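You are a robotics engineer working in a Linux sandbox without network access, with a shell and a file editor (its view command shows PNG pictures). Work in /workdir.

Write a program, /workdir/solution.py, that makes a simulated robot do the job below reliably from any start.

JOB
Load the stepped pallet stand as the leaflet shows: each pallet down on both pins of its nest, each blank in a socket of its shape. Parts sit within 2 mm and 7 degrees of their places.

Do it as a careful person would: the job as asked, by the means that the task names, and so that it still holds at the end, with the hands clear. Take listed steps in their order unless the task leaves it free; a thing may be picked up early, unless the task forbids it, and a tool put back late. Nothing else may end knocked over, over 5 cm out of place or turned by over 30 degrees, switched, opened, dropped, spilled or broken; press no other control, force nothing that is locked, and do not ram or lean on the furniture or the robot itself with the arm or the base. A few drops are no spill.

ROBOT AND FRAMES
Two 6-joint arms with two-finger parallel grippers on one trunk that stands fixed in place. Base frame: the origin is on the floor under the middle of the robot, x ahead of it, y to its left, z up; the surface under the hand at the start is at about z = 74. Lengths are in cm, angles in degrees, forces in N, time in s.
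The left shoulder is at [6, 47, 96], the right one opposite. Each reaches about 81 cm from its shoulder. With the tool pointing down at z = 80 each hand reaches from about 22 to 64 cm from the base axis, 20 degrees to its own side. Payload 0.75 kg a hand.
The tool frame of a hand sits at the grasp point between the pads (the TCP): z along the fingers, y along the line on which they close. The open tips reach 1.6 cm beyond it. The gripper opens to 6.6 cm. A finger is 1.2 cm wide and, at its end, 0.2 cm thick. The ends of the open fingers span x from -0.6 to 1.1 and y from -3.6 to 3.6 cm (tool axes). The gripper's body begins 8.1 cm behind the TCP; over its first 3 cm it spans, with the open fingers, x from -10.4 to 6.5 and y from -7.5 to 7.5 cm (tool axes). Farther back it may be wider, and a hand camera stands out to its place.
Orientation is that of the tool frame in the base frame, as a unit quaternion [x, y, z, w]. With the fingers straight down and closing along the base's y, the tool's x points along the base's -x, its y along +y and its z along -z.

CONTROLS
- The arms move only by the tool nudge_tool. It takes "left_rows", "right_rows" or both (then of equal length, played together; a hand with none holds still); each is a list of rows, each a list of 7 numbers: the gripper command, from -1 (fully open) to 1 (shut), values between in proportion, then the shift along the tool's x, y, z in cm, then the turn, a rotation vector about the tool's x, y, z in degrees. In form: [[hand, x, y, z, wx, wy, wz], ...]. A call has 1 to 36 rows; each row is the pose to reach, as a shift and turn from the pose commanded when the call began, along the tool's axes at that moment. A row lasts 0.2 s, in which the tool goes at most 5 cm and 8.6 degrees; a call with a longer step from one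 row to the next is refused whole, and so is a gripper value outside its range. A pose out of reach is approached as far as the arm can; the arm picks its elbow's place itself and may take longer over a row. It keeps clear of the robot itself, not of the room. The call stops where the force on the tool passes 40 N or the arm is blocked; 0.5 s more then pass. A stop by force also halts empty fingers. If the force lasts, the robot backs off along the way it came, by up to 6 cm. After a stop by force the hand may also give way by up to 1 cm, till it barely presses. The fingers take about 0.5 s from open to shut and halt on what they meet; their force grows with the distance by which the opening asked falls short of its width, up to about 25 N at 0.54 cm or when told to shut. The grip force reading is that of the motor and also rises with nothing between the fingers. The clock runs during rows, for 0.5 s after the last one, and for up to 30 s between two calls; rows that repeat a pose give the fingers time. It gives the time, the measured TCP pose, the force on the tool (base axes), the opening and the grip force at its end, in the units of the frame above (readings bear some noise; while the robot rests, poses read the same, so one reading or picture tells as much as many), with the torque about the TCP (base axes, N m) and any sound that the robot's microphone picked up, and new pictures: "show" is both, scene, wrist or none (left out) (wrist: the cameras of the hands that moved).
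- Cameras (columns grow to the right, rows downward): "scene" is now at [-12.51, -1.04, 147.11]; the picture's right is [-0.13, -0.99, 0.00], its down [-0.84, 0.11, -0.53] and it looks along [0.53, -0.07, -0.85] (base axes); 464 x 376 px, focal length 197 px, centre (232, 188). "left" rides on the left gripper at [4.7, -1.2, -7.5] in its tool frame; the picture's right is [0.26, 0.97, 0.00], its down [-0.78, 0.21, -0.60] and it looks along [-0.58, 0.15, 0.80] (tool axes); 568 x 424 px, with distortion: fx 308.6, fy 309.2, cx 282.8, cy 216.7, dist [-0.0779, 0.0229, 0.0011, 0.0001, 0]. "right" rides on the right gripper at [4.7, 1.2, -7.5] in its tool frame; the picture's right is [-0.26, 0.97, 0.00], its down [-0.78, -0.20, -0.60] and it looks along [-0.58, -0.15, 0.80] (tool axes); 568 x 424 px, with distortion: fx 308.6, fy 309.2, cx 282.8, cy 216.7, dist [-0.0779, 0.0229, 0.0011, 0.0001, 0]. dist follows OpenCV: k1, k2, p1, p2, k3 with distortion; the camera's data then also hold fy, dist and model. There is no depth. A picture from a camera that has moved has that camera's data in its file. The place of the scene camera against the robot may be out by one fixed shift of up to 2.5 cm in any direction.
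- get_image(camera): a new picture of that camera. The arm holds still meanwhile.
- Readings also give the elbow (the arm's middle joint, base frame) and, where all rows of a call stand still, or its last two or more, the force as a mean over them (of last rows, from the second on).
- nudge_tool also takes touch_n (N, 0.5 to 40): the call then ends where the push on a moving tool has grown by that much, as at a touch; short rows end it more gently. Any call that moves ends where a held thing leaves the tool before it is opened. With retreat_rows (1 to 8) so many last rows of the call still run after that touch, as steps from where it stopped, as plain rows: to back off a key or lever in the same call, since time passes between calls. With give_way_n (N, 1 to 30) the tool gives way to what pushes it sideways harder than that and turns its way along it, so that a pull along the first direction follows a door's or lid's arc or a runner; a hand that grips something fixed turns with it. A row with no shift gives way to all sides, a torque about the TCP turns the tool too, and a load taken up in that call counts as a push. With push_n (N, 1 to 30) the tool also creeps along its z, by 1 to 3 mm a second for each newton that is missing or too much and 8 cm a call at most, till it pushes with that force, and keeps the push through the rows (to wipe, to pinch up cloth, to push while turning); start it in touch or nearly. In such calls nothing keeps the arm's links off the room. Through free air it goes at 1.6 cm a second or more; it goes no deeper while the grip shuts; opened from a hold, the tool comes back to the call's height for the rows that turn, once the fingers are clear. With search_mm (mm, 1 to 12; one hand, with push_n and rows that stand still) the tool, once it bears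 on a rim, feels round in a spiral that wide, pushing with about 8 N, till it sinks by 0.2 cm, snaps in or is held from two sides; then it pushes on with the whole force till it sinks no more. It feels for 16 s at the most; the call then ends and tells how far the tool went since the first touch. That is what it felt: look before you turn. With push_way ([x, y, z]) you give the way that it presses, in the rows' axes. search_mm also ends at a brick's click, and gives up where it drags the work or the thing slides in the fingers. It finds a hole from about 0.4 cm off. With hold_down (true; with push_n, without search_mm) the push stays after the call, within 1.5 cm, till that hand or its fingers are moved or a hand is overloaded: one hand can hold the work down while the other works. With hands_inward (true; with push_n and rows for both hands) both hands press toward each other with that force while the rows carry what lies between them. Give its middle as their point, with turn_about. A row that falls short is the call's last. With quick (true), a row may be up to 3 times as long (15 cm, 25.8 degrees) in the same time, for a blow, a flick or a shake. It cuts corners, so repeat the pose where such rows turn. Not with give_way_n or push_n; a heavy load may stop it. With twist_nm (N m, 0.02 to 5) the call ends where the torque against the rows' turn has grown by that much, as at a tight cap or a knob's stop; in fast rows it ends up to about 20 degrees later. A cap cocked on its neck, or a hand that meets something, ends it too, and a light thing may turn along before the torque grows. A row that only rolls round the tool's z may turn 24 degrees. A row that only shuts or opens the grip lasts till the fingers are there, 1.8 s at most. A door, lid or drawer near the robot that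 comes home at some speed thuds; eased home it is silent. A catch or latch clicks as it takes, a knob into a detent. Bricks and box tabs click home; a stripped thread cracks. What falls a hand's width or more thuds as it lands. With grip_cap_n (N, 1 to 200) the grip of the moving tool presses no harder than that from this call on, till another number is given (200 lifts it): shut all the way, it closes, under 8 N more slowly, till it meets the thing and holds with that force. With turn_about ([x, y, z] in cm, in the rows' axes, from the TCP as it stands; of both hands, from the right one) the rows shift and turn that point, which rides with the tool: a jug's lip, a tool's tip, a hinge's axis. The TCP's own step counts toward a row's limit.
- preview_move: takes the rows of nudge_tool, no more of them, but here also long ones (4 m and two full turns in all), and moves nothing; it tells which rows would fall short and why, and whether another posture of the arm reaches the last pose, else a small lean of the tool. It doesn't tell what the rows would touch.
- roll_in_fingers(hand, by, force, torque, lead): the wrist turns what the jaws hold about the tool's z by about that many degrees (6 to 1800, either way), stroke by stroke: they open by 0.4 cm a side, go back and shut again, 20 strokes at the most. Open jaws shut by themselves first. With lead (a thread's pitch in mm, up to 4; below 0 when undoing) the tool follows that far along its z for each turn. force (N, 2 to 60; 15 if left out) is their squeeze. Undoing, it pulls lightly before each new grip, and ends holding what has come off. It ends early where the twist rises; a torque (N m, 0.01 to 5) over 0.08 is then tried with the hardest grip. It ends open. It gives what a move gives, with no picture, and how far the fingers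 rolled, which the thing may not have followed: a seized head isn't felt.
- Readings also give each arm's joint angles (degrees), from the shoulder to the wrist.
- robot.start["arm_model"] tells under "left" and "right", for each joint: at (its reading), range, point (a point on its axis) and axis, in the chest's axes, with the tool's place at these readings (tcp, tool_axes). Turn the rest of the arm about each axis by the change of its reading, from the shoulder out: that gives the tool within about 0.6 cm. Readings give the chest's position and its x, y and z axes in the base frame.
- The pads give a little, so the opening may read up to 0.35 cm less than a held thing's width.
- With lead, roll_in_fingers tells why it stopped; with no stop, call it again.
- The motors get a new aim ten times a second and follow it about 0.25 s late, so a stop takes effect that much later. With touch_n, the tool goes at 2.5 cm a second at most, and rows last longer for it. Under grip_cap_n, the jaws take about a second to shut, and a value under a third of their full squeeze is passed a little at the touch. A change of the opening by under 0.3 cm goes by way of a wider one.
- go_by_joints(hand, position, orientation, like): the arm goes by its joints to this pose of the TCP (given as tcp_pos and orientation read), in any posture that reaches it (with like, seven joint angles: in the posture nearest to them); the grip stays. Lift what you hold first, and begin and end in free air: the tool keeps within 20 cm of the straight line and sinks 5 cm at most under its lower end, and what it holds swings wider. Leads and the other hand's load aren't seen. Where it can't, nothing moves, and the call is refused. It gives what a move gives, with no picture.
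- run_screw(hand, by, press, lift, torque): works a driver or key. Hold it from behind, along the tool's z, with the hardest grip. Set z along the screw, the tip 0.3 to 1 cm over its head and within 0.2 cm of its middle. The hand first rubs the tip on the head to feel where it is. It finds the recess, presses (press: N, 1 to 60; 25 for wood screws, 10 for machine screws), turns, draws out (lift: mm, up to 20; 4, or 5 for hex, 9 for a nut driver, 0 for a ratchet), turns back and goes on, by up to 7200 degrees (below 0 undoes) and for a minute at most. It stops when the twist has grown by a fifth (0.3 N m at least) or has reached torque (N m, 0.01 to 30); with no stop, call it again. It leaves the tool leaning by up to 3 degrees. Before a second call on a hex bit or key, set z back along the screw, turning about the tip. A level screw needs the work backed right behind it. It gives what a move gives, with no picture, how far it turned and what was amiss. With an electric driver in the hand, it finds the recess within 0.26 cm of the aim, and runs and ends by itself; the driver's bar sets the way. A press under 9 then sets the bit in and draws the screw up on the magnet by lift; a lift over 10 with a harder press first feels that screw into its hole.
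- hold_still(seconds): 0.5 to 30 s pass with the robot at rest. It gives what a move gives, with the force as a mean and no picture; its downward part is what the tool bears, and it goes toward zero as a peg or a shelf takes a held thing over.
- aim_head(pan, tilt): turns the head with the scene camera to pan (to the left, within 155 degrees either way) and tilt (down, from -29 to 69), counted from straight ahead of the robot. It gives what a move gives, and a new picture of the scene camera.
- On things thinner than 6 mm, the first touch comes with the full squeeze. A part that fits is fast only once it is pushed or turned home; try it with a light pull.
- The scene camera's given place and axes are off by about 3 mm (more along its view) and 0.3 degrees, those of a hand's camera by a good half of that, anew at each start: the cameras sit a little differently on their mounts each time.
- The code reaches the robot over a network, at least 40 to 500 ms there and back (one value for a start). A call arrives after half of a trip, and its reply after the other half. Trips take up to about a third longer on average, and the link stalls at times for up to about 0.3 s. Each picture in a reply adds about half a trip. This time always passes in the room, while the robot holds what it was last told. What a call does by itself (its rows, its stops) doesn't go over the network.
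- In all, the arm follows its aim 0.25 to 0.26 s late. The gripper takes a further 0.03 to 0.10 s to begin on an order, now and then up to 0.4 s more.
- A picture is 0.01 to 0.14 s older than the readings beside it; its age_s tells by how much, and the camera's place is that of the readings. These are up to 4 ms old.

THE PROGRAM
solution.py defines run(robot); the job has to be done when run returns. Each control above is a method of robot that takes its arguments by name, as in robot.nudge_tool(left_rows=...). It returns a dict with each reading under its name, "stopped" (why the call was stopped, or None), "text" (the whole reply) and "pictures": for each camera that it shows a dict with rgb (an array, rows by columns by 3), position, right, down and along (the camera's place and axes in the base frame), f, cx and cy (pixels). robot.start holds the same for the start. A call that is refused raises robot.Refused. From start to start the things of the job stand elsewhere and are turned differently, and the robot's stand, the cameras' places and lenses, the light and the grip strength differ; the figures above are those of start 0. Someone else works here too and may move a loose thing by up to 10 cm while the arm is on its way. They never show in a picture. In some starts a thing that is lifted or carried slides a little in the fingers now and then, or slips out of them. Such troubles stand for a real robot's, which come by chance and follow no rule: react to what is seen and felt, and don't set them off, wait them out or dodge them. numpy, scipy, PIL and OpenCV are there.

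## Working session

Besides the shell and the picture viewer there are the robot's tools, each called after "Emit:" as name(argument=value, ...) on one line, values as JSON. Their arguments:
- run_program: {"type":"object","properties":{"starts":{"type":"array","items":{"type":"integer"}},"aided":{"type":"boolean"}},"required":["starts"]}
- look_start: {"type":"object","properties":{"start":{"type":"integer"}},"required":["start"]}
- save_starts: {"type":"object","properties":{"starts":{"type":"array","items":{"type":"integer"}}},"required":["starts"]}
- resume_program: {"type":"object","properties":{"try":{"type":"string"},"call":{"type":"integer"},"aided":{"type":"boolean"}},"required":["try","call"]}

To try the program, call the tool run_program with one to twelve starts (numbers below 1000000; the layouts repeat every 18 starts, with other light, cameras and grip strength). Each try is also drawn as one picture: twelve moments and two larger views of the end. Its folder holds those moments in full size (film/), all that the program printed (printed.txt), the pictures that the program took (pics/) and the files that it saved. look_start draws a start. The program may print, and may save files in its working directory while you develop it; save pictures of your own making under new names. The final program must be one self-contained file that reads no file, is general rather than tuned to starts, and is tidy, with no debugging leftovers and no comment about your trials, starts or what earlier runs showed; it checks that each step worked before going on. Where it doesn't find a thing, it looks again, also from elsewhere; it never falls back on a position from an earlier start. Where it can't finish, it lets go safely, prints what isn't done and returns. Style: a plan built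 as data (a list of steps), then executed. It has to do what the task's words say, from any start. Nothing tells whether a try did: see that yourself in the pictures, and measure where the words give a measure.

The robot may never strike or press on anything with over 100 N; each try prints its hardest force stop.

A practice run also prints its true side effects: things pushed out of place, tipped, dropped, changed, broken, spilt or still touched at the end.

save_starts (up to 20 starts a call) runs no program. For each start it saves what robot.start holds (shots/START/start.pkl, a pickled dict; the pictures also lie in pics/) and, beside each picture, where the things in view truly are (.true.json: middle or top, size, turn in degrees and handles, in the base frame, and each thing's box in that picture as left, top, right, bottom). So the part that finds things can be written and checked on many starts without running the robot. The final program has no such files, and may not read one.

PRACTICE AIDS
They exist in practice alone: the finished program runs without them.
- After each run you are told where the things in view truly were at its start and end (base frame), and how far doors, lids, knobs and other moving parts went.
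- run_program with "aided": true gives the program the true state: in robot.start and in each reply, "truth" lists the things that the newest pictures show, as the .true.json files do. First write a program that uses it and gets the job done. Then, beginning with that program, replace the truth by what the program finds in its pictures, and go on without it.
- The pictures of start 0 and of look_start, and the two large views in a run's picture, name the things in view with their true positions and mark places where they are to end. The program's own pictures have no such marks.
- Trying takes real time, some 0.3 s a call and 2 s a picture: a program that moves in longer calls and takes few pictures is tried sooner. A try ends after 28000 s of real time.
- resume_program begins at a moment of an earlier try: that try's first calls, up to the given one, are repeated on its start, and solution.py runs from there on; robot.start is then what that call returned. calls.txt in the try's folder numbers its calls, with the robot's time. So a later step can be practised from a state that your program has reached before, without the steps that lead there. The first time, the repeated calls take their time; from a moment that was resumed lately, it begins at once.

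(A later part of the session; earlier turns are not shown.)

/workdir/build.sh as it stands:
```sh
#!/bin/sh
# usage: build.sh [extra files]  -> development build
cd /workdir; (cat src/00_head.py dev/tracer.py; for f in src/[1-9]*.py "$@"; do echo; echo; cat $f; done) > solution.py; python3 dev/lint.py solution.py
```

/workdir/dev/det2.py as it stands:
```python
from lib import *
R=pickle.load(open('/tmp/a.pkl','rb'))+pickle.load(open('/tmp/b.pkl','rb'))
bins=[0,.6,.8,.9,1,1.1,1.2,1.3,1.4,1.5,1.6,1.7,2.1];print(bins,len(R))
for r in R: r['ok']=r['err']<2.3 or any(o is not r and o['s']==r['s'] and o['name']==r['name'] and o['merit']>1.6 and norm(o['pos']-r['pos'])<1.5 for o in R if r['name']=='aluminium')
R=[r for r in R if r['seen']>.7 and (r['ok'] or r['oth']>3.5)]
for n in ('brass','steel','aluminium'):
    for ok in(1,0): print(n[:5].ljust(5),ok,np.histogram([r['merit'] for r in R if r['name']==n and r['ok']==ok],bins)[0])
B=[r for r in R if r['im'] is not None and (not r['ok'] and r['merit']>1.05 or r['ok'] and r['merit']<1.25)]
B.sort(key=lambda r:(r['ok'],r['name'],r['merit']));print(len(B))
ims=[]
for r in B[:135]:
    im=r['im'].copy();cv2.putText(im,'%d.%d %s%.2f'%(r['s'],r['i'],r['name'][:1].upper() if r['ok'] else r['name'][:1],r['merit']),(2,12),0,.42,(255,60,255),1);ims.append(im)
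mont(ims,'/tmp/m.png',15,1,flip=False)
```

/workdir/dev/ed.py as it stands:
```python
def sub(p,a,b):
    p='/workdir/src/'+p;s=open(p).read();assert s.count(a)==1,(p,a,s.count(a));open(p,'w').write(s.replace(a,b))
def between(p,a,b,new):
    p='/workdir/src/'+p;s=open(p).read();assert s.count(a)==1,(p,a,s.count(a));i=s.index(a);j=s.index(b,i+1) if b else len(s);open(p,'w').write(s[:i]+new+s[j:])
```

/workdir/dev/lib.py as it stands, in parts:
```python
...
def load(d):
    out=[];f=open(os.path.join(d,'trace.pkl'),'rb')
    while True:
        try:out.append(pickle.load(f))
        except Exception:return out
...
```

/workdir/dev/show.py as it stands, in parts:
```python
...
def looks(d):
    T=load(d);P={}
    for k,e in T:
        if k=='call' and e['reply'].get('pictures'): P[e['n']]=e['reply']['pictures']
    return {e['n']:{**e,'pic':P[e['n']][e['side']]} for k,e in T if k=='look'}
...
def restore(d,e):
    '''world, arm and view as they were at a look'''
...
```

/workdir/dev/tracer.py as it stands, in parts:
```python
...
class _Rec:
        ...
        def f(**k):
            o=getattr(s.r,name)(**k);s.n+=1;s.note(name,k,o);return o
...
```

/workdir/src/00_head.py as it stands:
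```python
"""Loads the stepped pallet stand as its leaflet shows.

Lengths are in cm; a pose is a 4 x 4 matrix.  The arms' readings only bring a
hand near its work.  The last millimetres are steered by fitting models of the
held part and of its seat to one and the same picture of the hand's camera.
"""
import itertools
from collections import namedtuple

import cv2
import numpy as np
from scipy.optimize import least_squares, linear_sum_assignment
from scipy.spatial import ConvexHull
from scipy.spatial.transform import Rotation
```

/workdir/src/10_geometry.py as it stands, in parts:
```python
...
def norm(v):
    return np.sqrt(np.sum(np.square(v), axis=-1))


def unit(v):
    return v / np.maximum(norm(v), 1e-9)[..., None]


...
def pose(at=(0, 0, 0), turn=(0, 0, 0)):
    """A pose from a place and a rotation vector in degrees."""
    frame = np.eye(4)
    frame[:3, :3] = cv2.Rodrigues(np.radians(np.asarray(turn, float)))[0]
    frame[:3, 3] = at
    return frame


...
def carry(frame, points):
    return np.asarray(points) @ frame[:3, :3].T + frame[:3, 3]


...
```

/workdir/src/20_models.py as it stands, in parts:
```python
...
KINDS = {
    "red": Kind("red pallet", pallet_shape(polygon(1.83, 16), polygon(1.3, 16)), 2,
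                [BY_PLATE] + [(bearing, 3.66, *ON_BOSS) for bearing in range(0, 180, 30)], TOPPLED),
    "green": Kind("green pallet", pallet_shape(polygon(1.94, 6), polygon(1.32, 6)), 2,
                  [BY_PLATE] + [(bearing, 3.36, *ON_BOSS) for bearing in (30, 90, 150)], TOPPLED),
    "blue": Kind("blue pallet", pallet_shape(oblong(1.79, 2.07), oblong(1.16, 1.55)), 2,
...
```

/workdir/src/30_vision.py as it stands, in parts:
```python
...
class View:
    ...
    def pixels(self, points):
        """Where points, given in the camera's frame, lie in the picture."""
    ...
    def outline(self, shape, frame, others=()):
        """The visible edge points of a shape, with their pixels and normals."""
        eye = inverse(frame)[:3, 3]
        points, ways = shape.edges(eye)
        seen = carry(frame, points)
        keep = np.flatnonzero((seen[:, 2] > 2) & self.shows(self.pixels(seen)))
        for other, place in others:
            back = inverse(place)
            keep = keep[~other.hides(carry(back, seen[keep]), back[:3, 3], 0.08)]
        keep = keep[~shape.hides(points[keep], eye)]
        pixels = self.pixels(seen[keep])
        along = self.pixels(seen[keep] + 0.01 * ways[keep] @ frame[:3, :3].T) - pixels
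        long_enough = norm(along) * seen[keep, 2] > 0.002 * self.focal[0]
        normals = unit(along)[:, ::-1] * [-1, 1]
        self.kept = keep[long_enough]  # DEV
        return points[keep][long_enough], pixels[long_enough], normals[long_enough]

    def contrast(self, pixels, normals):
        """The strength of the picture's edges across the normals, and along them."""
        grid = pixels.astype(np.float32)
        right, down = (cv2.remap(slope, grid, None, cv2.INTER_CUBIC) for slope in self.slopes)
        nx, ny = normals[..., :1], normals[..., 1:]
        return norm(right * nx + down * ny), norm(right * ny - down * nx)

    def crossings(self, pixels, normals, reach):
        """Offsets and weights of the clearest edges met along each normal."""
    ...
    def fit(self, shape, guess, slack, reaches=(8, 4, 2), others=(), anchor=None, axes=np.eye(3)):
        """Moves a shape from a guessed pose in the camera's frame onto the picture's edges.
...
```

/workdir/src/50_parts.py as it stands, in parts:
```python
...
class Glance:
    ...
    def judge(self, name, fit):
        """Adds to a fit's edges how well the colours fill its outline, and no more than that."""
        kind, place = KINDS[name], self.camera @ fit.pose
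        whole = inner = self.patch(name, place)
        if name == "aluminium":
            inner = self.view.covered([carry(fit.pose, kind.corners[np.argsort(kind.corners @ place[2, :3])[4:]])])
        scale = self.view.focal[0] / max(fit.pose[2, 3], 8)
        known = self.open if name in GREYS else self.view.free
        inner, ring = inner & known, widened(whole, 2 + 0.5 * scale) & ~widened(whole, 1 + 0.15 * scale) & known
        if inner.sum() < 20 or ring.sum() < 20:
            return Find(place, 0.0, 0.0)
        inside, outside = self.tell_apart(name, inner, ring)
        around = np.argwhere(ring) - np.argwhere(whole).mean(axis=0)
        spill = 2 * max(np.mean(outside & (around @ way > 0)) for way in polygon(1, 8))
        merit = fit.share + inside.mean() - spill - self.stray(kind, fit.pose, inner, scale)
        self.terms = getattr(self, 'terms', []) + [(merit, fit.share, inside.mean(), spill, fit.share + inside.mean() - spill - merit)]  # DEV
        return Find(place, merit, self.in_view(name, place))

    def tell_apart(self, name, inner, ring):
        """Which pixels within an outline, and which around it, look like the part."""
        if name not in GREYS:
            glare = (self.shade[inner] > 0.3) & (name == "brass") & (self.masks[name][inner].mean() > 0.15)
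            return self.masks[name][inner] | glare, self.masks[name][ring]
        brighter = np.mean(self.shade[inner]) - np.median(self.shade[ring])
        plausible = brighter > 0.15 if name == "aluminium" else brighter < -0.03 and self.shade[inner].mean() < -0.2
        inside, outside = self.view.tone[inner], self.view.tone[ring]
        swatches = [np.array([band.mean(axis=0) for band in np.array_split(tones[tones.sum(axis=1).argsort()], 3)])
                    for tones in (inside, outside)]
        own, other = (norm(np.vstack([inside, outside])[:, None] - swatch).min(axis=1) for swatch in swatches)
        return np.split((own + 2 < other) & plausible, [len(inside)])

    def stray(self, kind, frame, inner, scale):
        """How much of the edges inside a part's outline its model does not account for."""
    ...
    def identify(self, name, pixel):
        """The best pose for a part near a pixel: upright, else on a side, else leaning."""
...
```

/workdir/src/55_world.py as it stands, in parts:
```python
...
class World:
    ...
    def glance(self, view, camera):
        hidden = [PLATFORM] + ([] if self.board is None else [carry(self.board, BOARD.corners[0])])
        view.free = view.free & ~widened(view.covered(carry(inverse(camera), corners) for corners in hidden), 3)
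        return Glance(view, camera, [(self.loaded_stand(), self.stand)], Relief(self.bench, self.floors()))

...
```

View /tmp/m.png

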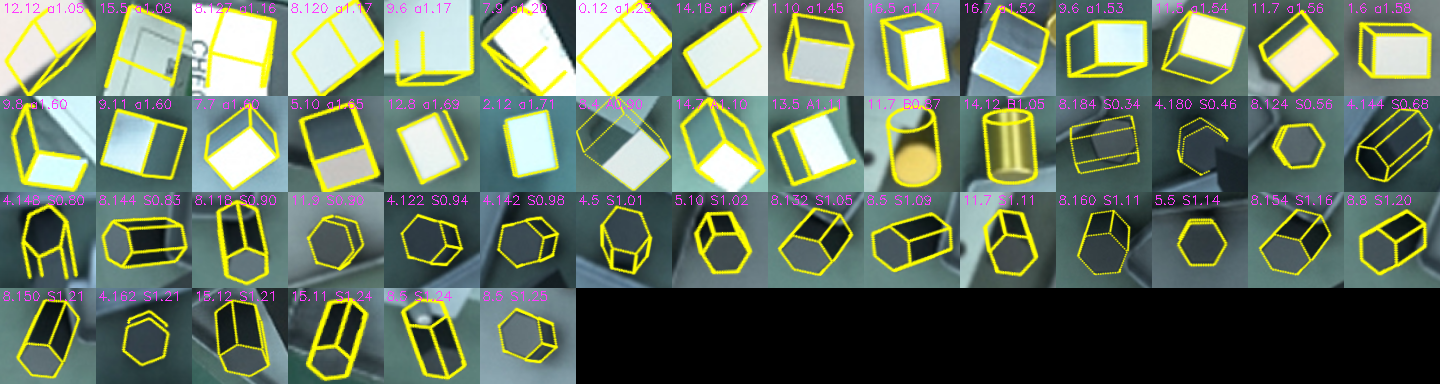

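```bash
cd /workdir && export OMP_NUM_THREADS=1 OPENBLAS_NUM_THREADS=1 && cat > dev/t.py <<'E'
from show import *
d='runs/013_start4';P=np.array((32.9,-49.4,75.7));L=looks(d)
for n in (92,22):
    e=L[n];W,a,v=restore(d,e);g=W.glance(v,e['camera'])
    px=v.pixels(carry(g.back,P));f=g.identify('steel',px)
    pts,pix,nr=v.outline(KINDS['steel'].shape,g.back@f.pose);off,w=v.crossings(pix,nr,4)
    print(off[::3,0],w[::3,0],f.pose[:3,3],sep='\n')
    st=np.arange(-4,4.1,1);ac,al=v.contrast(pix[:,None]+st[None,:,None]*nr[:,None],nr[:,None].astype(np.float32));print(ac[::8]);
E
python3 dev/t.py
```

```text
[ 0.77  0.66  0.55 -4.   -0.56 -0.15  0.09 -1.25  0.63  0.68 -0.55 -0.44  2.41 -0.02  0.41 -4.52  1.16  0.11 -0.59 -0.63]
[0.9  0.89 0.87 0.   0.94 0.77 0.88 0.67 0.89 0.93 0.75 0.89 0.83 0.89 0.88 0.   0.76 0.92 0.98 0.98]
[ 32.65 -49.74  75.38]
[[ 3.92  6.75  6.88  2.77  7.95 10.37  6.32  1.92  0.14]
 [ 0.99  1.48  2.52  4.92  8.75  8.17  3.59  0.52  0.83]
 [ 2.19  4.27  4.92  4.98  6.19  4.7   0.79  1.42  1.27]
 [ 2.23  2.93  3.52  4.29  8.62  9.39  4.94  0.77  0.47]
 [ 2.32  2.36  4.97  9.87  9.17  3.58  8.4   6.88  2.47]
 [ 3.69  3.    3.49  7.4  12.28 12.67  9.65  5.69  2.84]
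 [ 2.27  2.76  3.09  2.29  4.55  6.22  5.58  4.61  3.57]
 [ 4.41  7.22 14.61 22.73 19.97  9.49  3.7   2.61  0.77]]
[-0.71 -0.58 -0.13  0.32 -0.46 -0.1   3.08  3.25  0.43  0.55  0.61  0.6  -1.23  0.42  0.33 -0.4  -0.42 -0.42 -0.05  0.43  0.49  0.47  2.96 -4.   -0.42 -1.82 -4.16 -1.81
 -0.08  0.1   0.11  3.45  3.49  3.45  3.4   3.45  3.39 -0.22 -0.23 -0.33 -4.03 -0.71  0.85  1.16 -4.   -4.   -0.32 -5.   -4.96 -5.   -5.   -5.   -5.   -5.    0.14  0.18
  0.13 -5.   -5.   -5.   -5.   -5.   -4.63 -4.65 -5.  ]
[0.94 0.93 0.92 0.94 0.91 0.89 0.88 0.92 0.92 0.89 0.88 0.92 0.57 0.75 0.87 0.87 0.82 0.69 0.83 0.9  0.87 0.86 0.14 0.   0.67 0.92 0.91 0.91 0.91 0.9  0.85 0.56 0.63
 0.7  0.72 0.72 0.73 0.85 0.82 0.76 0.   0.49 0.53 0.61 0.   0.   0.64 0.   0.   0.   0.   0.   0.   0.   0.94 0.95 0.95 0.   0.   0.   0.   0.   0.   0.   0.  ]
[ 32.62 -49.7   75.53]
[[ 3.37  5.12  9.22 13.13 11.15  3.31  4.05  7.78  7.64]
 [ 4.7   4.29  5.22  9.73 13.72  9.92  2.26  5.58  8.09]
 [ 6.51  3.69  4.46  7.54  7.77  3.17  4.43  7.31  7.69]
 [ 1.36  2.66  2.34  4.61 11.07 10.55  4.92  1.44  1.08]
 [ 8.    6.06  4.25  4.29  8.35 10.83  6.97  1.87  0.36]
 [ 3.71  3.74  3.1   4.4   7.44  6.83  2.7   1.49  1.2 ]
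 [ 1.57  2.33  3.75  6.44  6.9   3.52  2.42  1.76  0.37]
 [ 0.76  0.77  2.32  4.79  9.6   9.5   5.23  2.41  1.22]
 [ 2.18  1.11  2.89  9.08 11.63  7.28  1.3   4.56  4.1 ]
 [ 0.29  0.87  2.38  4.51  4.71  3.75  3.65  3.02  1.15]
 [ 9.75  8.26  8.24  8.23  3.55  3.61  4.51  1.64  0.5 ]
 [ 3.45  2.33  1.45  6.69 10.22  8.03  4.54  3.35  3.19]
 [ 0.88  1.38  2.01  2.54  2.98  1.81  2.76  4.33  4.31]
 [ 4.46  3.97  3.65  2.33  1.37  2.29  3.3   5.27  5.04]
 [ 1.03  1.56  2.41  6.89  8.21  4.98  2.8   3.75  3.79]
 [ 0.79  0.78  2.13  4.25  4.12  3.02  2.92  2.29  1.57]
 [ 0.51  0.65  2.1   3.31  3.53  4.34  3.62  2.38  1.28]
 [ 0.31  1.25  2.8   4.07  3.65  3.33  3.81  2.99  0.97]
 [27.22 16.56  7.01  1.69  2.74  4.17  3.62  4.22  5.92]
 [ 7.79  2.31  1.07  4.    6.93  6.56  4.43  4.12  5.34]
 [ 1.31  3.31  3.37  8.76 11.96  9.87  5.23  2.68  2.08]
 [ 1.84  1.73  3.28 10.44 15.4  12.06  2.68  5.85  6.72]
 [ 3.08  2.81  2.59  1.11  1.55  3.49  5.05  5.7   4.73]
 [ 1.55  1.17  1.16  1.3   1.66  1.29  0.86  1.79  1.3 ]
 [ 4.05  2.19  1.25  4.47  4.28  2.03  1.74  1.58  0.77]]
```

```bash
cd /workdir && export OMP_NUM_THREADS=1 OPENBLAS_NUM_THREADS=1 && cd dev && python3 - <<'E'
from ed import *
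between('30_vision.py','        long_enough = norm(along)','    def contrast','''        lengths = np.minimum(125 * norm(along) * seen[keep, 2] / self.focal[0], 1)
        spaced = np.diff(np.rint(np.cumsum(lengths)), prepend=0) > 0  # fewer points on edges that are seen end on
        normals = unit(along)[:, ::-1] * [-1, 1]
        return points[keep][spaced], pixels[spaced], normals[spaced]

''')
sub('50_parts.py','''brighter > 0.15 if name == "aluminium" else brighter < -0.03 and self.shade[inner].mean() < -0.2''','''brighter > 0.15 if name == "aluminium" else self.shade[inner].mean() < -0.05''')
E
cd ..; python3 dev/feat.py "range(0,18,2)" /tmp/a.pkl & python3 dev/feat.py "range(1,18,2)" /tmp/b.pkl; wait; python3 dev/det2.py
cat > dev/t2.py <<'E'
from lib import *
R=pickle.load(open('/tmp/a.pkl','rb'))+pickle.load(open('/tmp/b.pkl','rb'))
R=[r for r in R if r['name']=='steel' and r['seen']>.7 and (r['err']<2.3 or r['oth']>3.5)]
for r in sorted(R,key=lambda r:(r['err']<2.3,r['merit'])):
    if (r['err']<2.3 and r['merit']<1.25) or (r['err']>2.3 and r['merit']>.97): print(r['s'],r['i'],int(r['err']<2.3),np.array(r['terms']),round(r['tilt']),round(r['cl'],1),r['pos'].round())
E
python3 dev/t2.py
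```

```text
[0, 0.6, 0.8, 0.9, 1, 1.1, 1.2, 1.3, 1.4, 1.5, 1.6, 1.7, 2.1] 1905
brass 1 [ 0  0  1  0  1  0  1  4 12 45 87 25]
brass 0 [3 1 0 0 0 0 0 0 0 0 0 0]
steel 1 [ 0  1  4  4  6  4 10  5 10 39 57 28]
steel 0 [371  81  14  10   6   0   0   0   0   0   0   0]
alumi 1 [ 3  0  0  1  0  2  0  2 15 49 65 29]
alumi 0 [259  52  15  20   9   4   2   0   0   2   4   1]
48
5 6 0 [0.98 0.41 0.89 0.16 0.17] 0 1.0 [20. -5. 76.]
10 15 0 [0.99 0.37 0.81 0.16 0.04] 0 1.1 [27. 36. 76.]
17 19 0 [1.05 0.54 0.81 0.27 0.03] 0 0.8 [75. 39. 76.]
8 166 0 [1.01 0.4  0.85 0.06 0.17] 0 1.8 [20. -9. 75.]
5 9 0 [1.16 0.64 0.93 0.25 0.15] 90 0.8 [ 38. -52.  75.]
2 20 0 [1.02 0.44 0.94 0.22 0.13] 0 1.2 [74. 51. 76.]
12 11 0 [1.13 0.52 0.74 0.08 0.05] 90 0.8 [ 32. -48.  75.]
17 19 0 [1.14 0.51 0.88 0.24 0.02] 90 1.0 [36. 43. 75.]
4 144 1 [0.75 0.27 0.85 0.06 0.32] 90 1.4 [ 32. -49.  75.]
11 9 1 [0.82 0.57 0.77 0.48 0.05] 1 1.4 [ 35. -60.  76.]
8 144 1 [0.83 0.59 0.81 0.45 0.12] 0 0.9 [ 47. -87.  75.]
4 148 1 [0.91 0.39 0.79 0.09 0.18] 90 0.9 [ 32. -48.  75.]
15 5 1 [0.87 0.74 0.76 0.55 0.07] 1 1.6 [ 25. -39.  76.]
8 118 1 [0.9  0.51 0.83 0.29 0.15] 0 0.9 [ 47. -86.  76.]
8 184 1 [0.94 0.47 0.93 0.25 0.22] 0 2.2 [ 47. -86.  76.]
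4 180 1 [0.98 0.58 0.81 0.33 0.08] 1 2.2 [ 33. -50.  75.]
8 124 1 [0.99 0.63 0.82 0.31 0.15] 1 1.3 [ 47. -87.  75.]
4 122 1 [1.01 0.46 0.86 0.18 0.13] 0 1.6 [ 33. -50.  76.]
4 142 1 [1.13 0.67 0.78 0.23 0.09] 1 1.5 [ 33. -50.  76.]
8 132 1 [1.05 0.7  0.87 0.34 0.18] 0 1.1 [ 47. -87.  76.]
5 10 1 [1.08 0.73 0.82 0.43 0.04] 0 1.2 [ 48. -56.  76.]
4 5 1 [1.11 0.39 0.87 0.02 0.13] 0 1.2 [ 32. -50.  76.]
8 5 1 [1.1  0.65 0.79 0.18 0.15] 0 1.0 [ 47. -87.  75.]
8 154 1 [1.16 0.72 0.89 0.33 0.12] 0 1.4 [ 47. -87.  75.]
5 5 1 [1.17 0.69 0.88 0.36 0.05] 0 1.5 [ 48. -56.  76.]
4 162 1 [1.22 0.52 0.91 0.06 0.15] 0 1.4 [ 33. -50.  75.]
8 160 1 [1.19 0.76 0.9  0.37 0.09] 1 2.2 [ 47. -87.  76.]
8 8 1 [1.22 0.74 0.8  0.22 0.1 ] 0 1.1 [ 47. -87.  76.]
8 150 1 [1.22 0.7  0.85 0.18 0.16] 0 1.2 [ 47. -87.  76.]
15 12 1 [1.22 0.8  0.86 0.37 0.07] 0 1.3 [ 25. -39.  76.]
8 140 1 [1.27 0.78 0.85 0.24 0.12] 0 1.9 [ 47. -87.  75.]
15 11 1 [1.26 0.69 0.85 0.21 0.07] 0 0.7 [ 24. -39.  76.]
8 5 1 [1.54 0.75 0.95 0.   0.16] 79 0.8 [ 63. -38.  75.]
15 8 1 [1.32 0.62 0.95 0.2  0.06] 1 0.9 [ 25. -39.  76.]
```

```bash
cd /workdir/dev && python3 - <<'E'
from ed import *
sub('50_parts.py','''        merit = fit.share + inside.mean() - spill - self.stray(kind, fit.pose, inner, scale)
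''','''        merit = fit.share + inside.mean() - spill - self.stray(kind, fit.pose, inner, scale)
        if name == "steel":  # it has the colour of shadows, so its edges count for more
            merit += (fit.share - 0.6 + spill) / 2
''')
E
cd ..; ./build.sh
```

```text
unused: ['yaw_of', 'terms', 'truth', 'linear_sum_assignment']
```

Emit:
run_program(starts=[0,1,2,4], aided=true)

```text
start 0: the program ran to its end; ended at 985 s after 478 calls; force stops 0; side effects: none; picture: runs/014_start0/film.png
truly, at the start (base frame, cm): blue pallet middle [28.8, -2.8, 75.2], turned -103.0 degrees; small aluminium block middle [68.4, -58.8, 75.7], turned 47.0 degrees; red pallet middle [26.7, -13.5, 75.2], turned -78.0 degrees; round brass blank middle [60.7, -56.0, 75.7], turned 29.0 degrees; green pallet middle [30.7, 10.7, 75.2], turned -89.0 degrees; hexagon steel blank middle [57.4, -74.6, 75.7], turned 29.0 degrees; green pallet middle [42.5, 16.5, 75.2], turned -153.0 degrees; hexagon steel blank middle [41.2, -66.5, 76.1], turned -78.0 degrees; blue pallet middle [43.0, 2.3, 75.2], turned -72.0 degrees; small aluminium block middle [39.8, -86.0, 75.7], turned 153.0 degrees; red pallet middle [44.0, -12.0, 75.2], turned 144.0 degrees; round brass blank middle [61.6, -43.8, 75.7], turned 109.0 degrees; red pallet middle [65.3, -30.2, 75.2], turned -15.0 degrees; round brass blank middle [30.1, -84.6, 75.7], turned 149.0 degrees; green pallet middle [53.2, 7.2, 75.2], turned -107.0 degrees; hexagon steel blank middle [25.0, -48.6, 75.7], turned 175.0 degrees
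truly, at the end (base frame, cm): blue pallet middle [50.7, -45.0, 84.8], turned 90.0 degrees; small aluminium block middle [34.3, -25.0, 80.5], turned 90.0 degrees; red pallet middle [50.7, -25.0, 84.8], turned -90.0 degrees; round brass blank middle [42.5, -45.0, 83.5], turned 28.0 degrees; green pallet middle [50.7, -35.0, 84.8], turned -90.0 degrees; hexagon steel blank middle [42.5, -25.0, 83.5], turned 29.0 degrees; green pallet middle [42.5, -25.0, 81.8], turned 90.0 degrees; hexagon steel blank middle [50.7, -35.0, 86.5], turned -90.0 degrees; blue pallet middle [42.5, -35.0, 81.8], turned 90.0 degrees; small aluminium block middle [50.7, -45.0, 86.5], turned -90.0 degrees; red pallet middle [42.5, -45.0, 81.8], turned 90.0 degrees; round brass blank middle [34.3, -35.0, 80.5], turned 121.0 degrees; red pallet middle [34.3, -35.0, 78.8], turned -90.0 degrees; round brass blank middle [50.7, -25.0, 86.5], turned 147.0 degrees; green pallet middle [34.3, -45.0, 78.8], turned 90.0 degrees; hexagon steel blank middle [34.3, -45.0, 80.5], turned 150.0 degrees
The stand is loaded.

start 1: the program ran to its end; ended at 402 s after 234 calls; force stops 0; side effects: nr pallet blue2 is still touched; picture: runs/014_start1/film.png
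truly, at the start (base frame, cm): blue pallet middle [35.1, -8.4, 75.2], turned -113.0 degrees; small aluminium block middle [56.6, -38.8, 75.7], turned -161.0 degrees; red pallet middle [36.0, -19.9, 75.2], turned 154.0 degrees; round brass blank middle [35.1, -58.5, 75.7], turned -14.0 degrees; green pallet middle [27.0, 4.8, 75.2], turned -4.0 degrees; hexagon steel blank middle [43.3, -76.5, 76.1], turned 167.0 degrees; green pallet middle [37.9, 4.8, 75.2], turned -137.0 degrees; hexagon steel blank middle [38.1, -75.0, 76.1], turned -156.0 degrees; blue pallet middle [47.5, 4.7, 75.2], turned 13.0 degrees; small aluminium block middle [34.5, -87.4, 75.7], turned -5.0 degrees; red pallet middle [45.0, -9.0, 75.2], turned 167.0 degrees; round brass blank middle [57.2, -56.9, 75.7], turned 114.0 degrees; red pallet middle [47.9, -18.0, 75.2], turned 75.0 degrees; round brass blank middle [55.6, -67.6, 75.7], turned 59.0 degrees; green pallet middle [23.6, -16.1, 75.2], turned -5.0 degrees; hexagon steel blank middle [38.0, -65.8, 76.1], turned 166.0 degrees
truly, at the end (base frame, cm): blue pallet middle [45.7, -50.0, 84.8], turned 90.0 degrees; small aluminium block middle [56.6, -38.8, 75.7], turned -161.0 degrees; red pallet middle [37.5, -50.0, 81.8], turned -90.0 degrees; round brass blank middle [35.1, -58.5, 75.7], turned -14.0 degrees; green pallet middle [37.5, -30.0, 81.8], turned -90.0 degrees; hexagon steel blank middle [43.3, -76.5, 76.1], turned 167.0 degrees; green pallet middle [45.7, -40.0, 84.8], turned -90.0 degrees; hexagon steel blank middle [38.1, -75.0, 76.1], turned -156.0 degrees; blue pallet middle [22.6, -10.0, 81.3], turned -90.0 degrees; small aluminium block middle [34.5, -87.4, 75.7], turned -5.0 degrees; red pallet middle [45.7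, -30.0, 84.8], turned 90.0 degrees; round brass blank middle [57.2, -56.9, 75.7], turned 114.0 degrees; red pallet middle [29.3, -40.0, 78.8], turned -90.0 degrees; round brass blank middle [55.6, -67.6, 75.7], turned 59.0 degrees; green pallet middle [29.3, -50.0, 78.8], turned 90.0 degrees; hexagon steel blank middle [38.0, -65.8, 76.1], turned 166.0 degrees
Stopped, as the left arm does not reach. Not done: seat the pallet of nest A1; seat the blank of nest C3; seat the blank of nest C2; seat the blank of nest C1; seat the blank of nest B3; seat the blank of nest B2; seat the blank of nest B1; seat the blank of nest A3; seat the blank of nest A2; seat the blank of nest A1; withdraw the right hand; withdraw the left hand

start 2: the program ran to its end; ended at 591 s after 276 calls; force stops 0; side effects: none; picture: runs/014_start2/film.png
truly, at the start (base frame, cm): blue pallet middle [24.5, 13.0, 75.2], turned -103.0 degrees; small aluminium block middle [58.5, -19.8, 75.7], turned 126.0 degrees; red pallet middle [36.0, 7.8, 75.2], turned -103.0 degrees; round brass blank middle [29.3, -65.0, 75.7], turned -156.0 degrees; green pallet middle [28.3, 28.5, 75.2], turned 20.0 degrees; hexagon steel blank middle [56.0, -46.8, 75.7], turned 136.0 degrees; green pallet middle [54.1, 34.2, 75.2], turned -18.0 degrees; blue pallet middle [35.1, 18.2, 75.2], turned 4.0 degrees; small aluminium block middle [56.9, -29.4, 75.7], turned -173.0 degrees; red pallet middle [55.9, -11.2, 75.2], turned -132.0 degrees; round brass blank middle [41.7, -54.7, 76.1], turned -58.0 degrees; red pallet middle [53.5, 5.0, 75.2], turned 57.0 degrees; round brass blank middle [41.3, -32.8, 75.7], turned 29.0 degrees; green pallet middle [41.0, 29.1, 75.2], turned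 123.0 degrees; hexagon steel blank middle [32.9, -42.0, 76.1], turned 7.0 degrees; blue pallet middle [46.2, 14.3, 75.2], turned 121.0 degrees
truly, at the end (base frame, cm): blue pallet middle [45.7, -25.0, 84.8], turned 90.0 degrees; small aluminium block middle [58.5, -19.8, 75.7], turned 126.0 degrees; red pallet middle [45.7, -5.0, 84.8], turned -90.0 degrees; round brass blank middle [29.3, -65.0, 75.7], turned -156.0 degrees; green pallet middle [45.7, -15.0, 84.8], turned 90.0 degrees; hexagon steel blank middle [56.0, -46.8, 75.7], turned 136.0 degrees; green pallet middle [29.3, -25.0, 78.8], turned -90.0 degrees; blue pallet middle [35.1, 18.2, 75.2], turned 4.0 degrees; small aluminium block middle [56.9, -29.4, 75.7], turned -173.0 degrees; red pallet middle [37.5, -25.0, 81.8], turned 90.0 degrees; round brass blank middle [41.7, -54.7, 76.1], turned -58.0 degrees; red pallet middle [55.2, -1.3, 75.2], turned 74.0 degrees; round brass blank middle [41.3, -32.8, 75.7], turned 29.0 degrees; green pallet middle [37.5, -5.0, 81.8], turned -90.0 degrees; hexagon steel blank middle [32.9, -42.0, 76.1], turned 7.0 degrees; blue pallet middle [37.5, -15.0, 81.8], turned 90.0 degrees
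Stopped, as no red pallet could be seated. Not done: seat the pallet of nest A2; seat the pallet of nest A1; seat the blank of nest C3; seat the blank of nest C2; seat the blank of nest C1; seat the blank of nest B3; seat the blank of nest B2; seat the blank of nest B1; seat the blank of nest A3; seat the blank of nest A2; seat the blank of nest A1; withdraw the right hand; withdraw the left hand

start 4: the program ran to its end; ended at 1366 s after 678 calls; force stops 0; side effects: none; picture: runs/014_start4/film.png
truly, at the start (base frame, cm): blue pallet middle [29.0, 21.7, 75.2], turned -28.0 degrees; small aluminium block middle [42.4, -76.8, 75.7], turned -146.0 degrees; red pallet middle [22.2, -11.7, 75.2], turned -77.0 degrees; round brass blank middle [42.4, -68.9, 76.1], turned 138.0 degrees; green pallet middle [24.6, 0.9, 75.2], turned -174.0 degrees; hexagon steel blank middle [32.9, -49.2, 75.7], turned -138.0 degrees; green pallet middle [39.7, 12.0, 75.2], turned 59.0 degrees; hexagon steel blank middle [33.6, -82.7, 75.7], turned -47.0 degrees; blue pallet middle [37.6, -3.0, 75.2], turned 123.0 degrees; small aluminium block middle [38.5, -61.2, 76.1], turned 158.0 degrees; red pallet middle [35.8, -11.2, 75.2], turned 83.0 degrees; round brass blank middle [55.2, -40.1, 75.7], turned 106.0 degrees; red pallet middle [54.6, -10.9, 75.2], turned 137.0 degrees; round brass blank middle [36.1, -55.5, 76.1], turned -12.0 degrees; green pallet middle [50.4, 14.7, 75.2], turned 165.0 degrees; hexagon steel blank middle [57.2, -49.8, 75.7], turned -158.0 degrees
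truly, at the end (base frame, cm): blue pallet middle [37.5, -30.0, 81.8], turned -90.0 degrees; small aluminium block middle [29.4, -20.0, 80.5], turned 90.0 degrees; red pallet middle [37.5, -40.0, 81.8], turned -90.0 degrees; round brass blank middle [37.5, -40.0, 83.5], turned 135.0 degrees; green pallet middle [45.7, -30.0, 84.8], turned 90.0 degrees; hexagon steel blank middle [29.3, -40.0, 80.5], turned -90.0 degrees; green pallet middle [29.3, -40.0, 78.8], turned 90.0 degrees; hexagon steel blank middle [45.8, -30.0, 86.5], turned -90.0 degrees; blue pallet middle [45.7, -40.0, 84.8], turned 90.0 degrees; small aluminium block middle [45.7, -40.0, 86.5], turned -90.0 degrees; red pallet middle [29.3, -30.0, 78.8], turned 90.0 degrees; round brass blank middle [29.3, -30.0, 80.5], turned 106.0 degrees; red pallet middle [45.7, -20.0, 84.8], turned 90.0 degrees; round brass blank middle [45.7, -20.0, 86.5], turned -13.0 degrees; green pallet middle [37.5, -20.0, 81.8], turned 90.0 degrees; hexagon steel blank middle [37.5, -20.1, 83.5], turned -150.0 degrees
The stand is loaded.
```

```bash
cd /workdir; for s in 0 1 2 4; do echo == $s; grep -E "TROUBLE|DROPPED|SLID|WIGGLED|stock" runs/014_start$s/out.txt | cut -c1-110 | head -50; done; tail -12 runs/014_start1/out.txt
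```

```text
== 0
36 106 stock ['st 1.3', 'st 1.8', 're 1.7', 'al 1.7', 'br 1.1', 'al 1.0', 'al 0.9', 'br 1.6', 'br 1.3', 'gr 2.
38 114 TROUBLE the part is not where it was
323 676   SLID? 0.72 [-0.49 -0.2   0.64  1.44  0.53  0.36]
344 717   SLID? 0.74 [-0.08 -0.08  0.05  0.49 -5.5  -0.06]
364 753   SLID? 0.70 [ 0.1  -0.08 -0.21  0.25 -6.99 -0.05]
385 791   SLID? 0.77 [ -0.17  -0.     0.03  -1.34 -11.95  -0.11]
408 847   WIGGLED 0.76
430 883   SLID? 0.68 [-0.03 -0.04 -0.16 -0.1   4.79 -0.28]
452 928   SLID? 0.82 [-0.04 -0.03 -0.18  1.73 -7.75 -0.05]
== 1
30 80 stock ['bl 1.1', 'gr 1.2', 're 1.5', 'gr 1.1', 're 1.1', 'bl 0.9', 'bl 0.9', 'st 1.3', 'st 0.7', 'st 1.2
101 191   SLID? 0.71 [ 0.15  0.02  0.05 -0.01 -0.5  -0.29]
222 389 TROUBLE the left arm stopped: out of reach
227 395 TROUBLE the left arm does not reach
232 400 TROUBLE the left arm does not reach
233 401 TROUBLE the left arm does not reach
== 2
38 112 stock ['st 1.5', 'st 0.8', 'br 1.2', 'br 0.7', 'al 0.8', 'gr 0.9', 're 0.5', 'gr 0.8', 'bl 1.4', 'bl 0.
98 234   WIGGLED 0.78
126 276   WIGGLED 0.84
135 291 TROUBLE the part is not under the hand
264 557 TROUBLE the part is not where it was
265 560 TROUBLE no red pallet can be taken
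266 563 TROUBLE no red pallet can be taken
267 566 TROUBLE no red pallet can be taken
268 568 TROUBLE no red pallet can be taken
269 571 TROUBLE no red pallet can be taken
270 574 TROUBLE no red pallet can be taken
271 577 TROUBLE no red pallet can be taken
272 580 TROUBLE no red pallet can be taken
273 584 TROUBLE no red pallet can be taken
274 587 TROUBLE no red pallet can be taken
275 589 TROUBLE no red pallet can be taken
== 4
64 202 stock ['al 2.8', 'al 2.0', 'al 2.9', 'st 4.1', 'br 2.6', 'br 2.5', 'br 1.9', 'st 0.3', 'gr 2.4', 're 1.
76 228   SLID? 0.58 [-0.    0.03 -0.01 -1.54  0.46 -0.12]
78 230   SLID? 0.57 [-0.03  0.03  0.03 -1.47 -0.09 -0.04]
80 232   SLID? 0.57 [-0.03  0.03  0.02 -1.55  0.   -0.06]
82 234   SLID? 0.58 [ 0.    0.03 -0.03 -1.45  0.43 -0.21]
123 303 TROUBLE the part is not under the hand
149 350   WIGGLED 0.87
158 373 TROUBLE the part is not where it was
213 485   SLID? 0.57 [-0.04  0.03  0.01 -1.64 -0.07 -0.03]
215 488   SLID? 0.58 [-0.04  0.04  0.03 -1.85 -0.11  0.02]
217 491   SLID? 0.57 [-0.04  0.04  0.02 -1.88 -0.1   0.03]
219 493   SLID? 0.58 [-0.03  0.04  0.02 -1.99  0.02 -0.  ]
291 640   SLID? 0.58 [-0.06  0.03  0.41 -1.27 -1.74 -0.03]
310 675 TROUBLE the right arm stopped: stopped in row 9 (right hand): the held thing left the tool; the comman
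312 679 DROPPED red [ 33.3  -21.1   88.46]
365 794   SLID? 0.57 [-0.01  0.02  0.01 -0.92 -0.16 -0.27]
367 799   SLID? 0.56 [-0.04  0.02  0.06 -1.43 -0.72 -0.3 ]
369 802   SLID? 0.57 [-0.04  0.02  0.06 -1.55 -0.6  -0.36]
371 804   SLID? 0.57 [-0.04  0.02  0.07 -1.55 -0.72 -0.4 ]
374 809   SLID? 0.57 [-0.04  0.02  0.04 -1.4  -0.54 -0.3 ]
385 830   SLID? 0.54 [-0.03  0.01  0.03  0.06  0.72 -0.2 ]
399 855   WIGGLED 0.65
421 894   SLID? 0.66 [-0.08 -0.05 -0.08  2.36 -6.18  0.25]
444 933   SLID? 0.73 [ 0.19  0.02 -0.48  1.78 -8.99  0.03]
448 941   SLID? 0.82 [-0.11  0.    0.35 -1.42  8.78 -0.18]
456 954   WIGGLED 0.06
457 958   WIGGLED 0.18
458 961   WIGGLED 0.27
472 984   WIGGLED 0.89
474 986   SLID? 0.70 [ 0.   -0.03 -0.14  1.46 -5.92  0.02]
494 1022   SLID? 0.83 [ 0.1   0.01 -0.38  2.02 -8.24 -0.08]
530 1104   SLID? 0.74 [ 0.06  0.03  0.22  0.93 -1.39 -0.39]
538 1118   WIGGLED 0.22
539 1122   WIGGLED 0.21
541 1124   SLID? 0.73 [ 0.06  0.02  0.22  1.33 -1.12 -0.16]
556 1145   SLID? 0.65 [ 0.2  -0.02  0.07  2.19  2.87  0.31]
559 1150 TROUBLE the part does not sit right
572 1172   SLID? 0.68 [-0.08  0.01  0.05  1.09 -0.65  0.01]
581 1184   SLID? 0.76 [-0.12 -0.02 -0.07  2.19 -5.75 -0.64]
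584 1189 TROUBLE the part does not sit right
604 1224   SLID? 0.73 [-0.38 -0.06  0.17  0.95 -3.95  0.13]
672 1353   WIGGLED 0.81
674 1355   SLID? 0.74 [-0.08  0.07 -0.09 -0.52 -7.91 -0.32]
227 395   hold 0.65 392 [ 0.05  0.    0.05 -0.04 -0.09  0.03] 4.54
227 395   look left
227 395   sight [  7.13 -19.96  -2.3 ] [ 0.75  0.44 -0.15] [-0.9, 4.9, 0.2]
227 395 TROUBLE the left arm does not reach
230 398   hold 0.65 392 [0.06 0.   0.04 0.09 0.01 0.06] 4.54
230 398   look left
230 398 PUT True [ 28.62 -30.16  77.54] cost inf play 0.00 lean 9.69
232 400   hold 0.64 392 [ 0.05  0.    0.05  0.17 -0.12  0.06] 4.54
232 400   look left
232 400   sight [  6.69 -19.94  -2.62] [ 1.11  0.36 -0.26] [-0.7, -1.6, 1.4]
232 400 TROUBLE the left arm does not reach
233 401 TROUBLE the left arm does not reach
```

View /workdir/runs/014_start0/film.png

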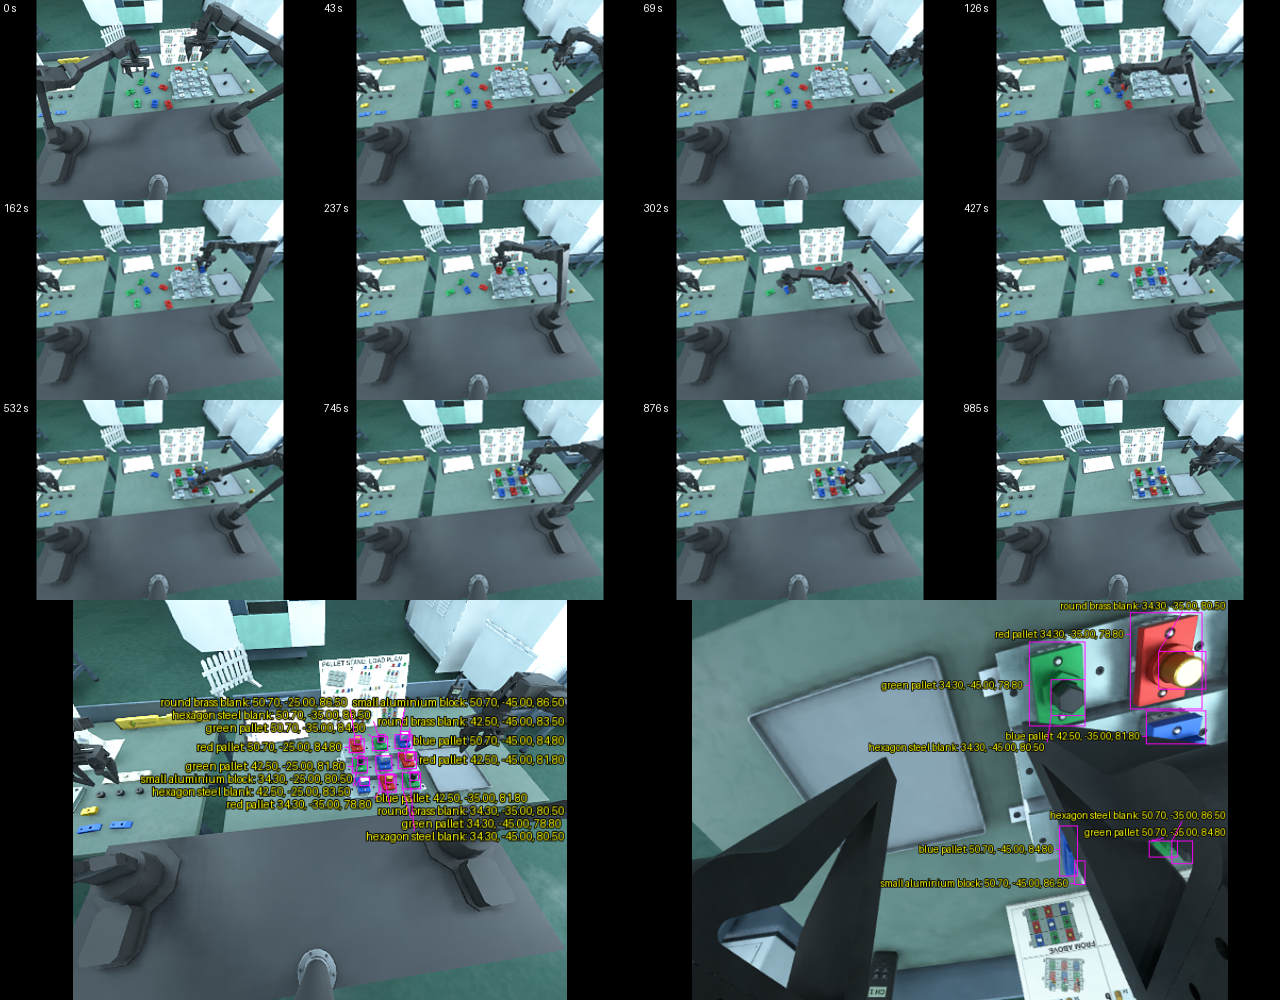

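```bash
cd /workdir; r(){ awk -v a=$2 -v b=$3 '$1>=a && $1<=b' runs/$1/out.txt | grep -v " look " | cut -c1-120; echo; }; r 014_start1 205 222; r 014_start2 131 142; r 014_start4 119 130;  r 014_start4 522 612 | grep -v hold
```

```text
206 356   hold 0.68 359 [-0.08 -0.    0.05  0.08 -0.66 -0.  ] 4.51
206 356   sight [ 0.04  0.02 -1.88] [-0.25 -0.04  0.17] [1.0, 0.1, 2.8]
207 358   entered 0.69
208 360   down 0.02
209 360   hold 0.59 359 [-0.09  0.    0.04  0.03 -1.32 -0.  ] 4.51
209 360   sight [-0.02 -0.   -0.03] [-0.3  -0.41  0.13] [-1.4, -0.5, 15.0]
212 364   seated [ 0.04 -0.    0.05  0.29  0.52  0.02] 0.75 385
212 364 STEP seat the pallet of nest A1
212 364 PICK blue (0, 0) left [46.83  4.43 75.21] cost 21.53 width 4.60 play 1.80 lean 9.97
215 376   hover [ 0.12  0.08 -0.01  0.15  0.   -0.33] 2.68 1.00
217 378   close [-0.01  0.01 -0.01  0.07 -0.08  0.01] 0.79 447
219 382   shut 4.54 [ 0.02 -0.21  0.33 -0.26 -0.21 -0.36]
221 384   hold 0.72 393 [ 0.06 -0.01  0.02  0.47 -0.31  0.21] 4.54
221 384 PUT True [ 28.62 -30.16  77.54] cost inf play 0.00 lean 10.03
222 389 TROUBLE the left arm stopped: out of reach

131 282   seated [ 0.08 -0.03 -0.01  0.25 -0.   -0.07] 0.66 203
131 282 STEP seat the pallet of nest B3
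131 282 PICK red (1, 2) left [53.71  4.92 75.81] cost 25.41 width 4.60 play 0.80 lean 20.18
133 288   hover [-0.   -0.22 -0.57  0.67 -0.78 -0.33] 1.39 0.76
135 291   close [ 1.26 -0.92 -0.02  0.07  0.48  4.85] 0.04 391
135 291 TROUBLE the part is not under the hand
136 294 PICK red (1, 2) right [ 55.99 -11.39  75.18] cost 26.50 width 3.66 play 1.80 lean 29.11
139 304   hover [ 0.08 -0.21  0.21  0.49 -1.11 -0.31] 2.46 1.00
141 308   close [ 0.01 -0.02 -0.06 -1.11  0.38  0.11] 0.80 379

121 301   hover [-0.22  0.16  0.05  0.23 -0.09  0.42] 1.68 0.83
123 303   close [-0.76  0.95  0.02 -0.8  -0.49 -2.44] 0.04 381
123 303 TROUBLE the part is not under the hand
124 306 PICK red (2, 0) right [ 54.58 -11.2   75.71] cost 14.45 width 4.60 play 1.80 lean 9.35
127 314   hover [-0.06 -0.04 -0.33  0.98  0.09  0.47] 1.76 0.90
129 318   close [ 0.03  0.05 -0.11  0.55  0.28 -0.03] 0.65 388

522 1088   hover [ 0.02  0.09  0.24 -0.48 -0.25 -0.71] 2.86 1.00
524 1091   close [-0.02 -0.09 -0.31 -0.04  0.35 -1.1 ] 0.75 106
526 1095   shut 2.14 [ 0.21  0.06  0.23 -0.11 -0.05  0.26]
528 1098 PUT True [ 37.47 -20.48  83.42] cost 0.43 play 1.80 lean 0.61
530 1104   SLID? 0.74 [ 0.06  0.03  0.22  0.93 -1.39 -0.39]
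530 1104   sight [ 0.07  0.16 -2.83] [ 0.57  1.77 -0.24] [0.2, 1.4, 3.3]
532 1106   sight [-0.05  0.03 -2.18] [ 0.21  2.05 -0.03] [-1.5, -0.9, 3.3]
534 1109   sight [-0.03  0.16 -1.55] [ 1.11  0.57 -0.08] [-8.9, -8.0, -0.7]
536 1112   sight [-0.06 -0.02 -1.53] [0.55 0.23 0.21] [-4.3, -3.2, 0.8]
537 1115   entered 0.21
538 1118   WIGGLED 0.22
539 1122   WIGGLED 0.21
541 1124   SLID? 0.73 [ 0.06  0.02  0.22  1.33 -1.12 -0.16]
541 1124   sight [-0.29 -0.06 -2.53] [ 0.23  2.05 -0.24] [1.1, 1.8, -9.0]
543 1127   sight [-0.09 -0.05 -2.3 ] [-0.13  0.34 -0.27] [-8.4, -6.5, -1.2]
545 1130   sight [-0.18 -0.05 -1.82] [ 0.02 -0.77  0.18] [-3.0, -2.1, 2.5]
547 1132   sight [-0.19 -0.06 -1.64] [-0.03 -0.6   0.21] [-0.3, -1.4, 3.2]
549 1135   sight [-0.01  0.07 -1.51] [ 0.44 -0.89  0.11] [-2.3, -3.4, 0.6]
551 1137   sight [ 0.1   0.02 -1.38] [ 0.49 -1.    0.02] [-6.1, -4.7, 0.6]
553 1140   sight [-0.01 -0.18 -1.34] [-0.36 -1.17 -0.11] [2.8, 2.7, 1.9]
554 1143   entered 0.45
555 1145   down -0.12
556 1145   SLID? 0.65 [ 0.2  -0.02  0.07  2.19  2.87  0.31]
556 1145   sight [ 0.01 -0.12  0.01] [-0.27 -0.54 -0.14] [1.0, 1.4, 9.2]
559 1150   seated [ 0.02 -0.06 -0.22 -0.04  0.09 -0.85] 0.88 55
559 1150 TROUBLE the part does not sit right
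560 1153 PICK steel (1, 0) right [ 37.5  -20.31  83.49] cost 10.67 width 2.20 play 1.80 lean 0.97
562 1155   hover [0. 0. 0. 0. 0. 0.] 0.00 0.94
564 1159   close [ 0.01 -0.13 -0.19  0.   -0.06 -3.16] 0.72 68
566 1163   shut 2.13 [ 0.02  0.26  0.14  0.    0.11 -0.13]
568 1166 PUT True [ 37.5  -20.46  83.4 ] cost 0.33 play 1.80 lean 0.30
570 1168   sight [ 0.16 -0.08 -3.12] [-0.04 -0.31  0.46] [4.6, 3.7, -6.9]
572 1172   SLID? 0.68 [-0.08  0.01  0.05  1.09 -0.65  0.01]
572 1172   sight [-0.43 -0.3  -3.22] [-1.2   1.55 -0.2 ] [4.5, 3.9, 1.2]
574 1174   sight [-0.09 -0.23 -1.98] [-0.02 -0.71  0.3 ] [0.4, -1.4, 2.8]
576 1177   sight [-0.09  0.06 -1.55] [ 0.6  -0.96 -0.31] [0.9, 0.2, 4.2]
578 1179   sight [ 0.01  0.03 -1.42] [ 0.58 -1.03  0.11] [-0.8, -0.6, 3.2]
579 1182   entered 0.43
580 1184   down -0.19
581 1184   SLID? 0.76 [-0.12 -0.02 -0.07  2.19 -5.75 -0.64]
581 1184   sight [-0.01  0.31  0.09] [ 6.31  0.28 -0.52] [-1.6, -1.1, 7.3]
584 1189   seated [-0.03 -0.09 -0.23  0.01 -0.06  1.51] 0.82 57
584 1189 TROUBLE the part does not sit right
585 1192 PICK steel (1, 0) right [ 37.5  -20.55  83.37] cost 11.23 width 2.20 play 1.80 lean 6.04
587 1199   hover [0. 0. 0. 0. 0. 0.] 0.00 0.94
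589 1202   close [-0.04  0.14 -0.19  6.12  0.42  0.67] 0.85 63
591 1207   shut 2.12 [ 0.05  0.01  0.24  0.11 -0.09 -0.32]
593 1209 PUT True [ 37.5  -20.46  83.4 ] cost 0.32 play 1.80 lean 0.19
595 1211   sight [ 0.12  0.06 -3.23] [ 0.27  0.41 -0.42] [4.7, 3.3, -6.8]
597 1214   sight [-0.48 -0.46 -3.26] [-1.11  1.52  0.16] [2.1, 2.3, 2.4]
599 1217   sight [-0.01 -0.07 -1.98] [-0.35  0.34 -0.39] [-2.1, -1.7, 2.1]
601 1219   sight [-0.   -0.05 -1.72] [-0.25  0.22 -0.33] [0.4, 1.9, 4.9]
602 1222   entered 0.76
603 1224   down -0.12
604 1224   SLID? 0.73 [-0.38 -0.06  0.17  0.95 -3.95  0.13]
604 1224   sight [ 0.1  -0.43  0.39] [-3.85 -0.64 -0.03] [1.5, 0.9, 8.2]
607 1229   seated [-0.06  0.01 -0.18 -0.01 -0.01 -0.83] 0.83 66
607 1229 STEP seat the blank of nest A3
607 1229 PICK steel (0, 2) right [ 32.63 -49.57  75.4 ] cost 11.37 width 2.20 play 1.80 lean 19.70
609 1238   hover [-0.   -0.14 -0.31  0.57  0.13  0.24] 2.69 1.00
611 1242   close [ 0.02  0.06 -0.13 -0.24 -0.26  0.02] 0.72 86
```

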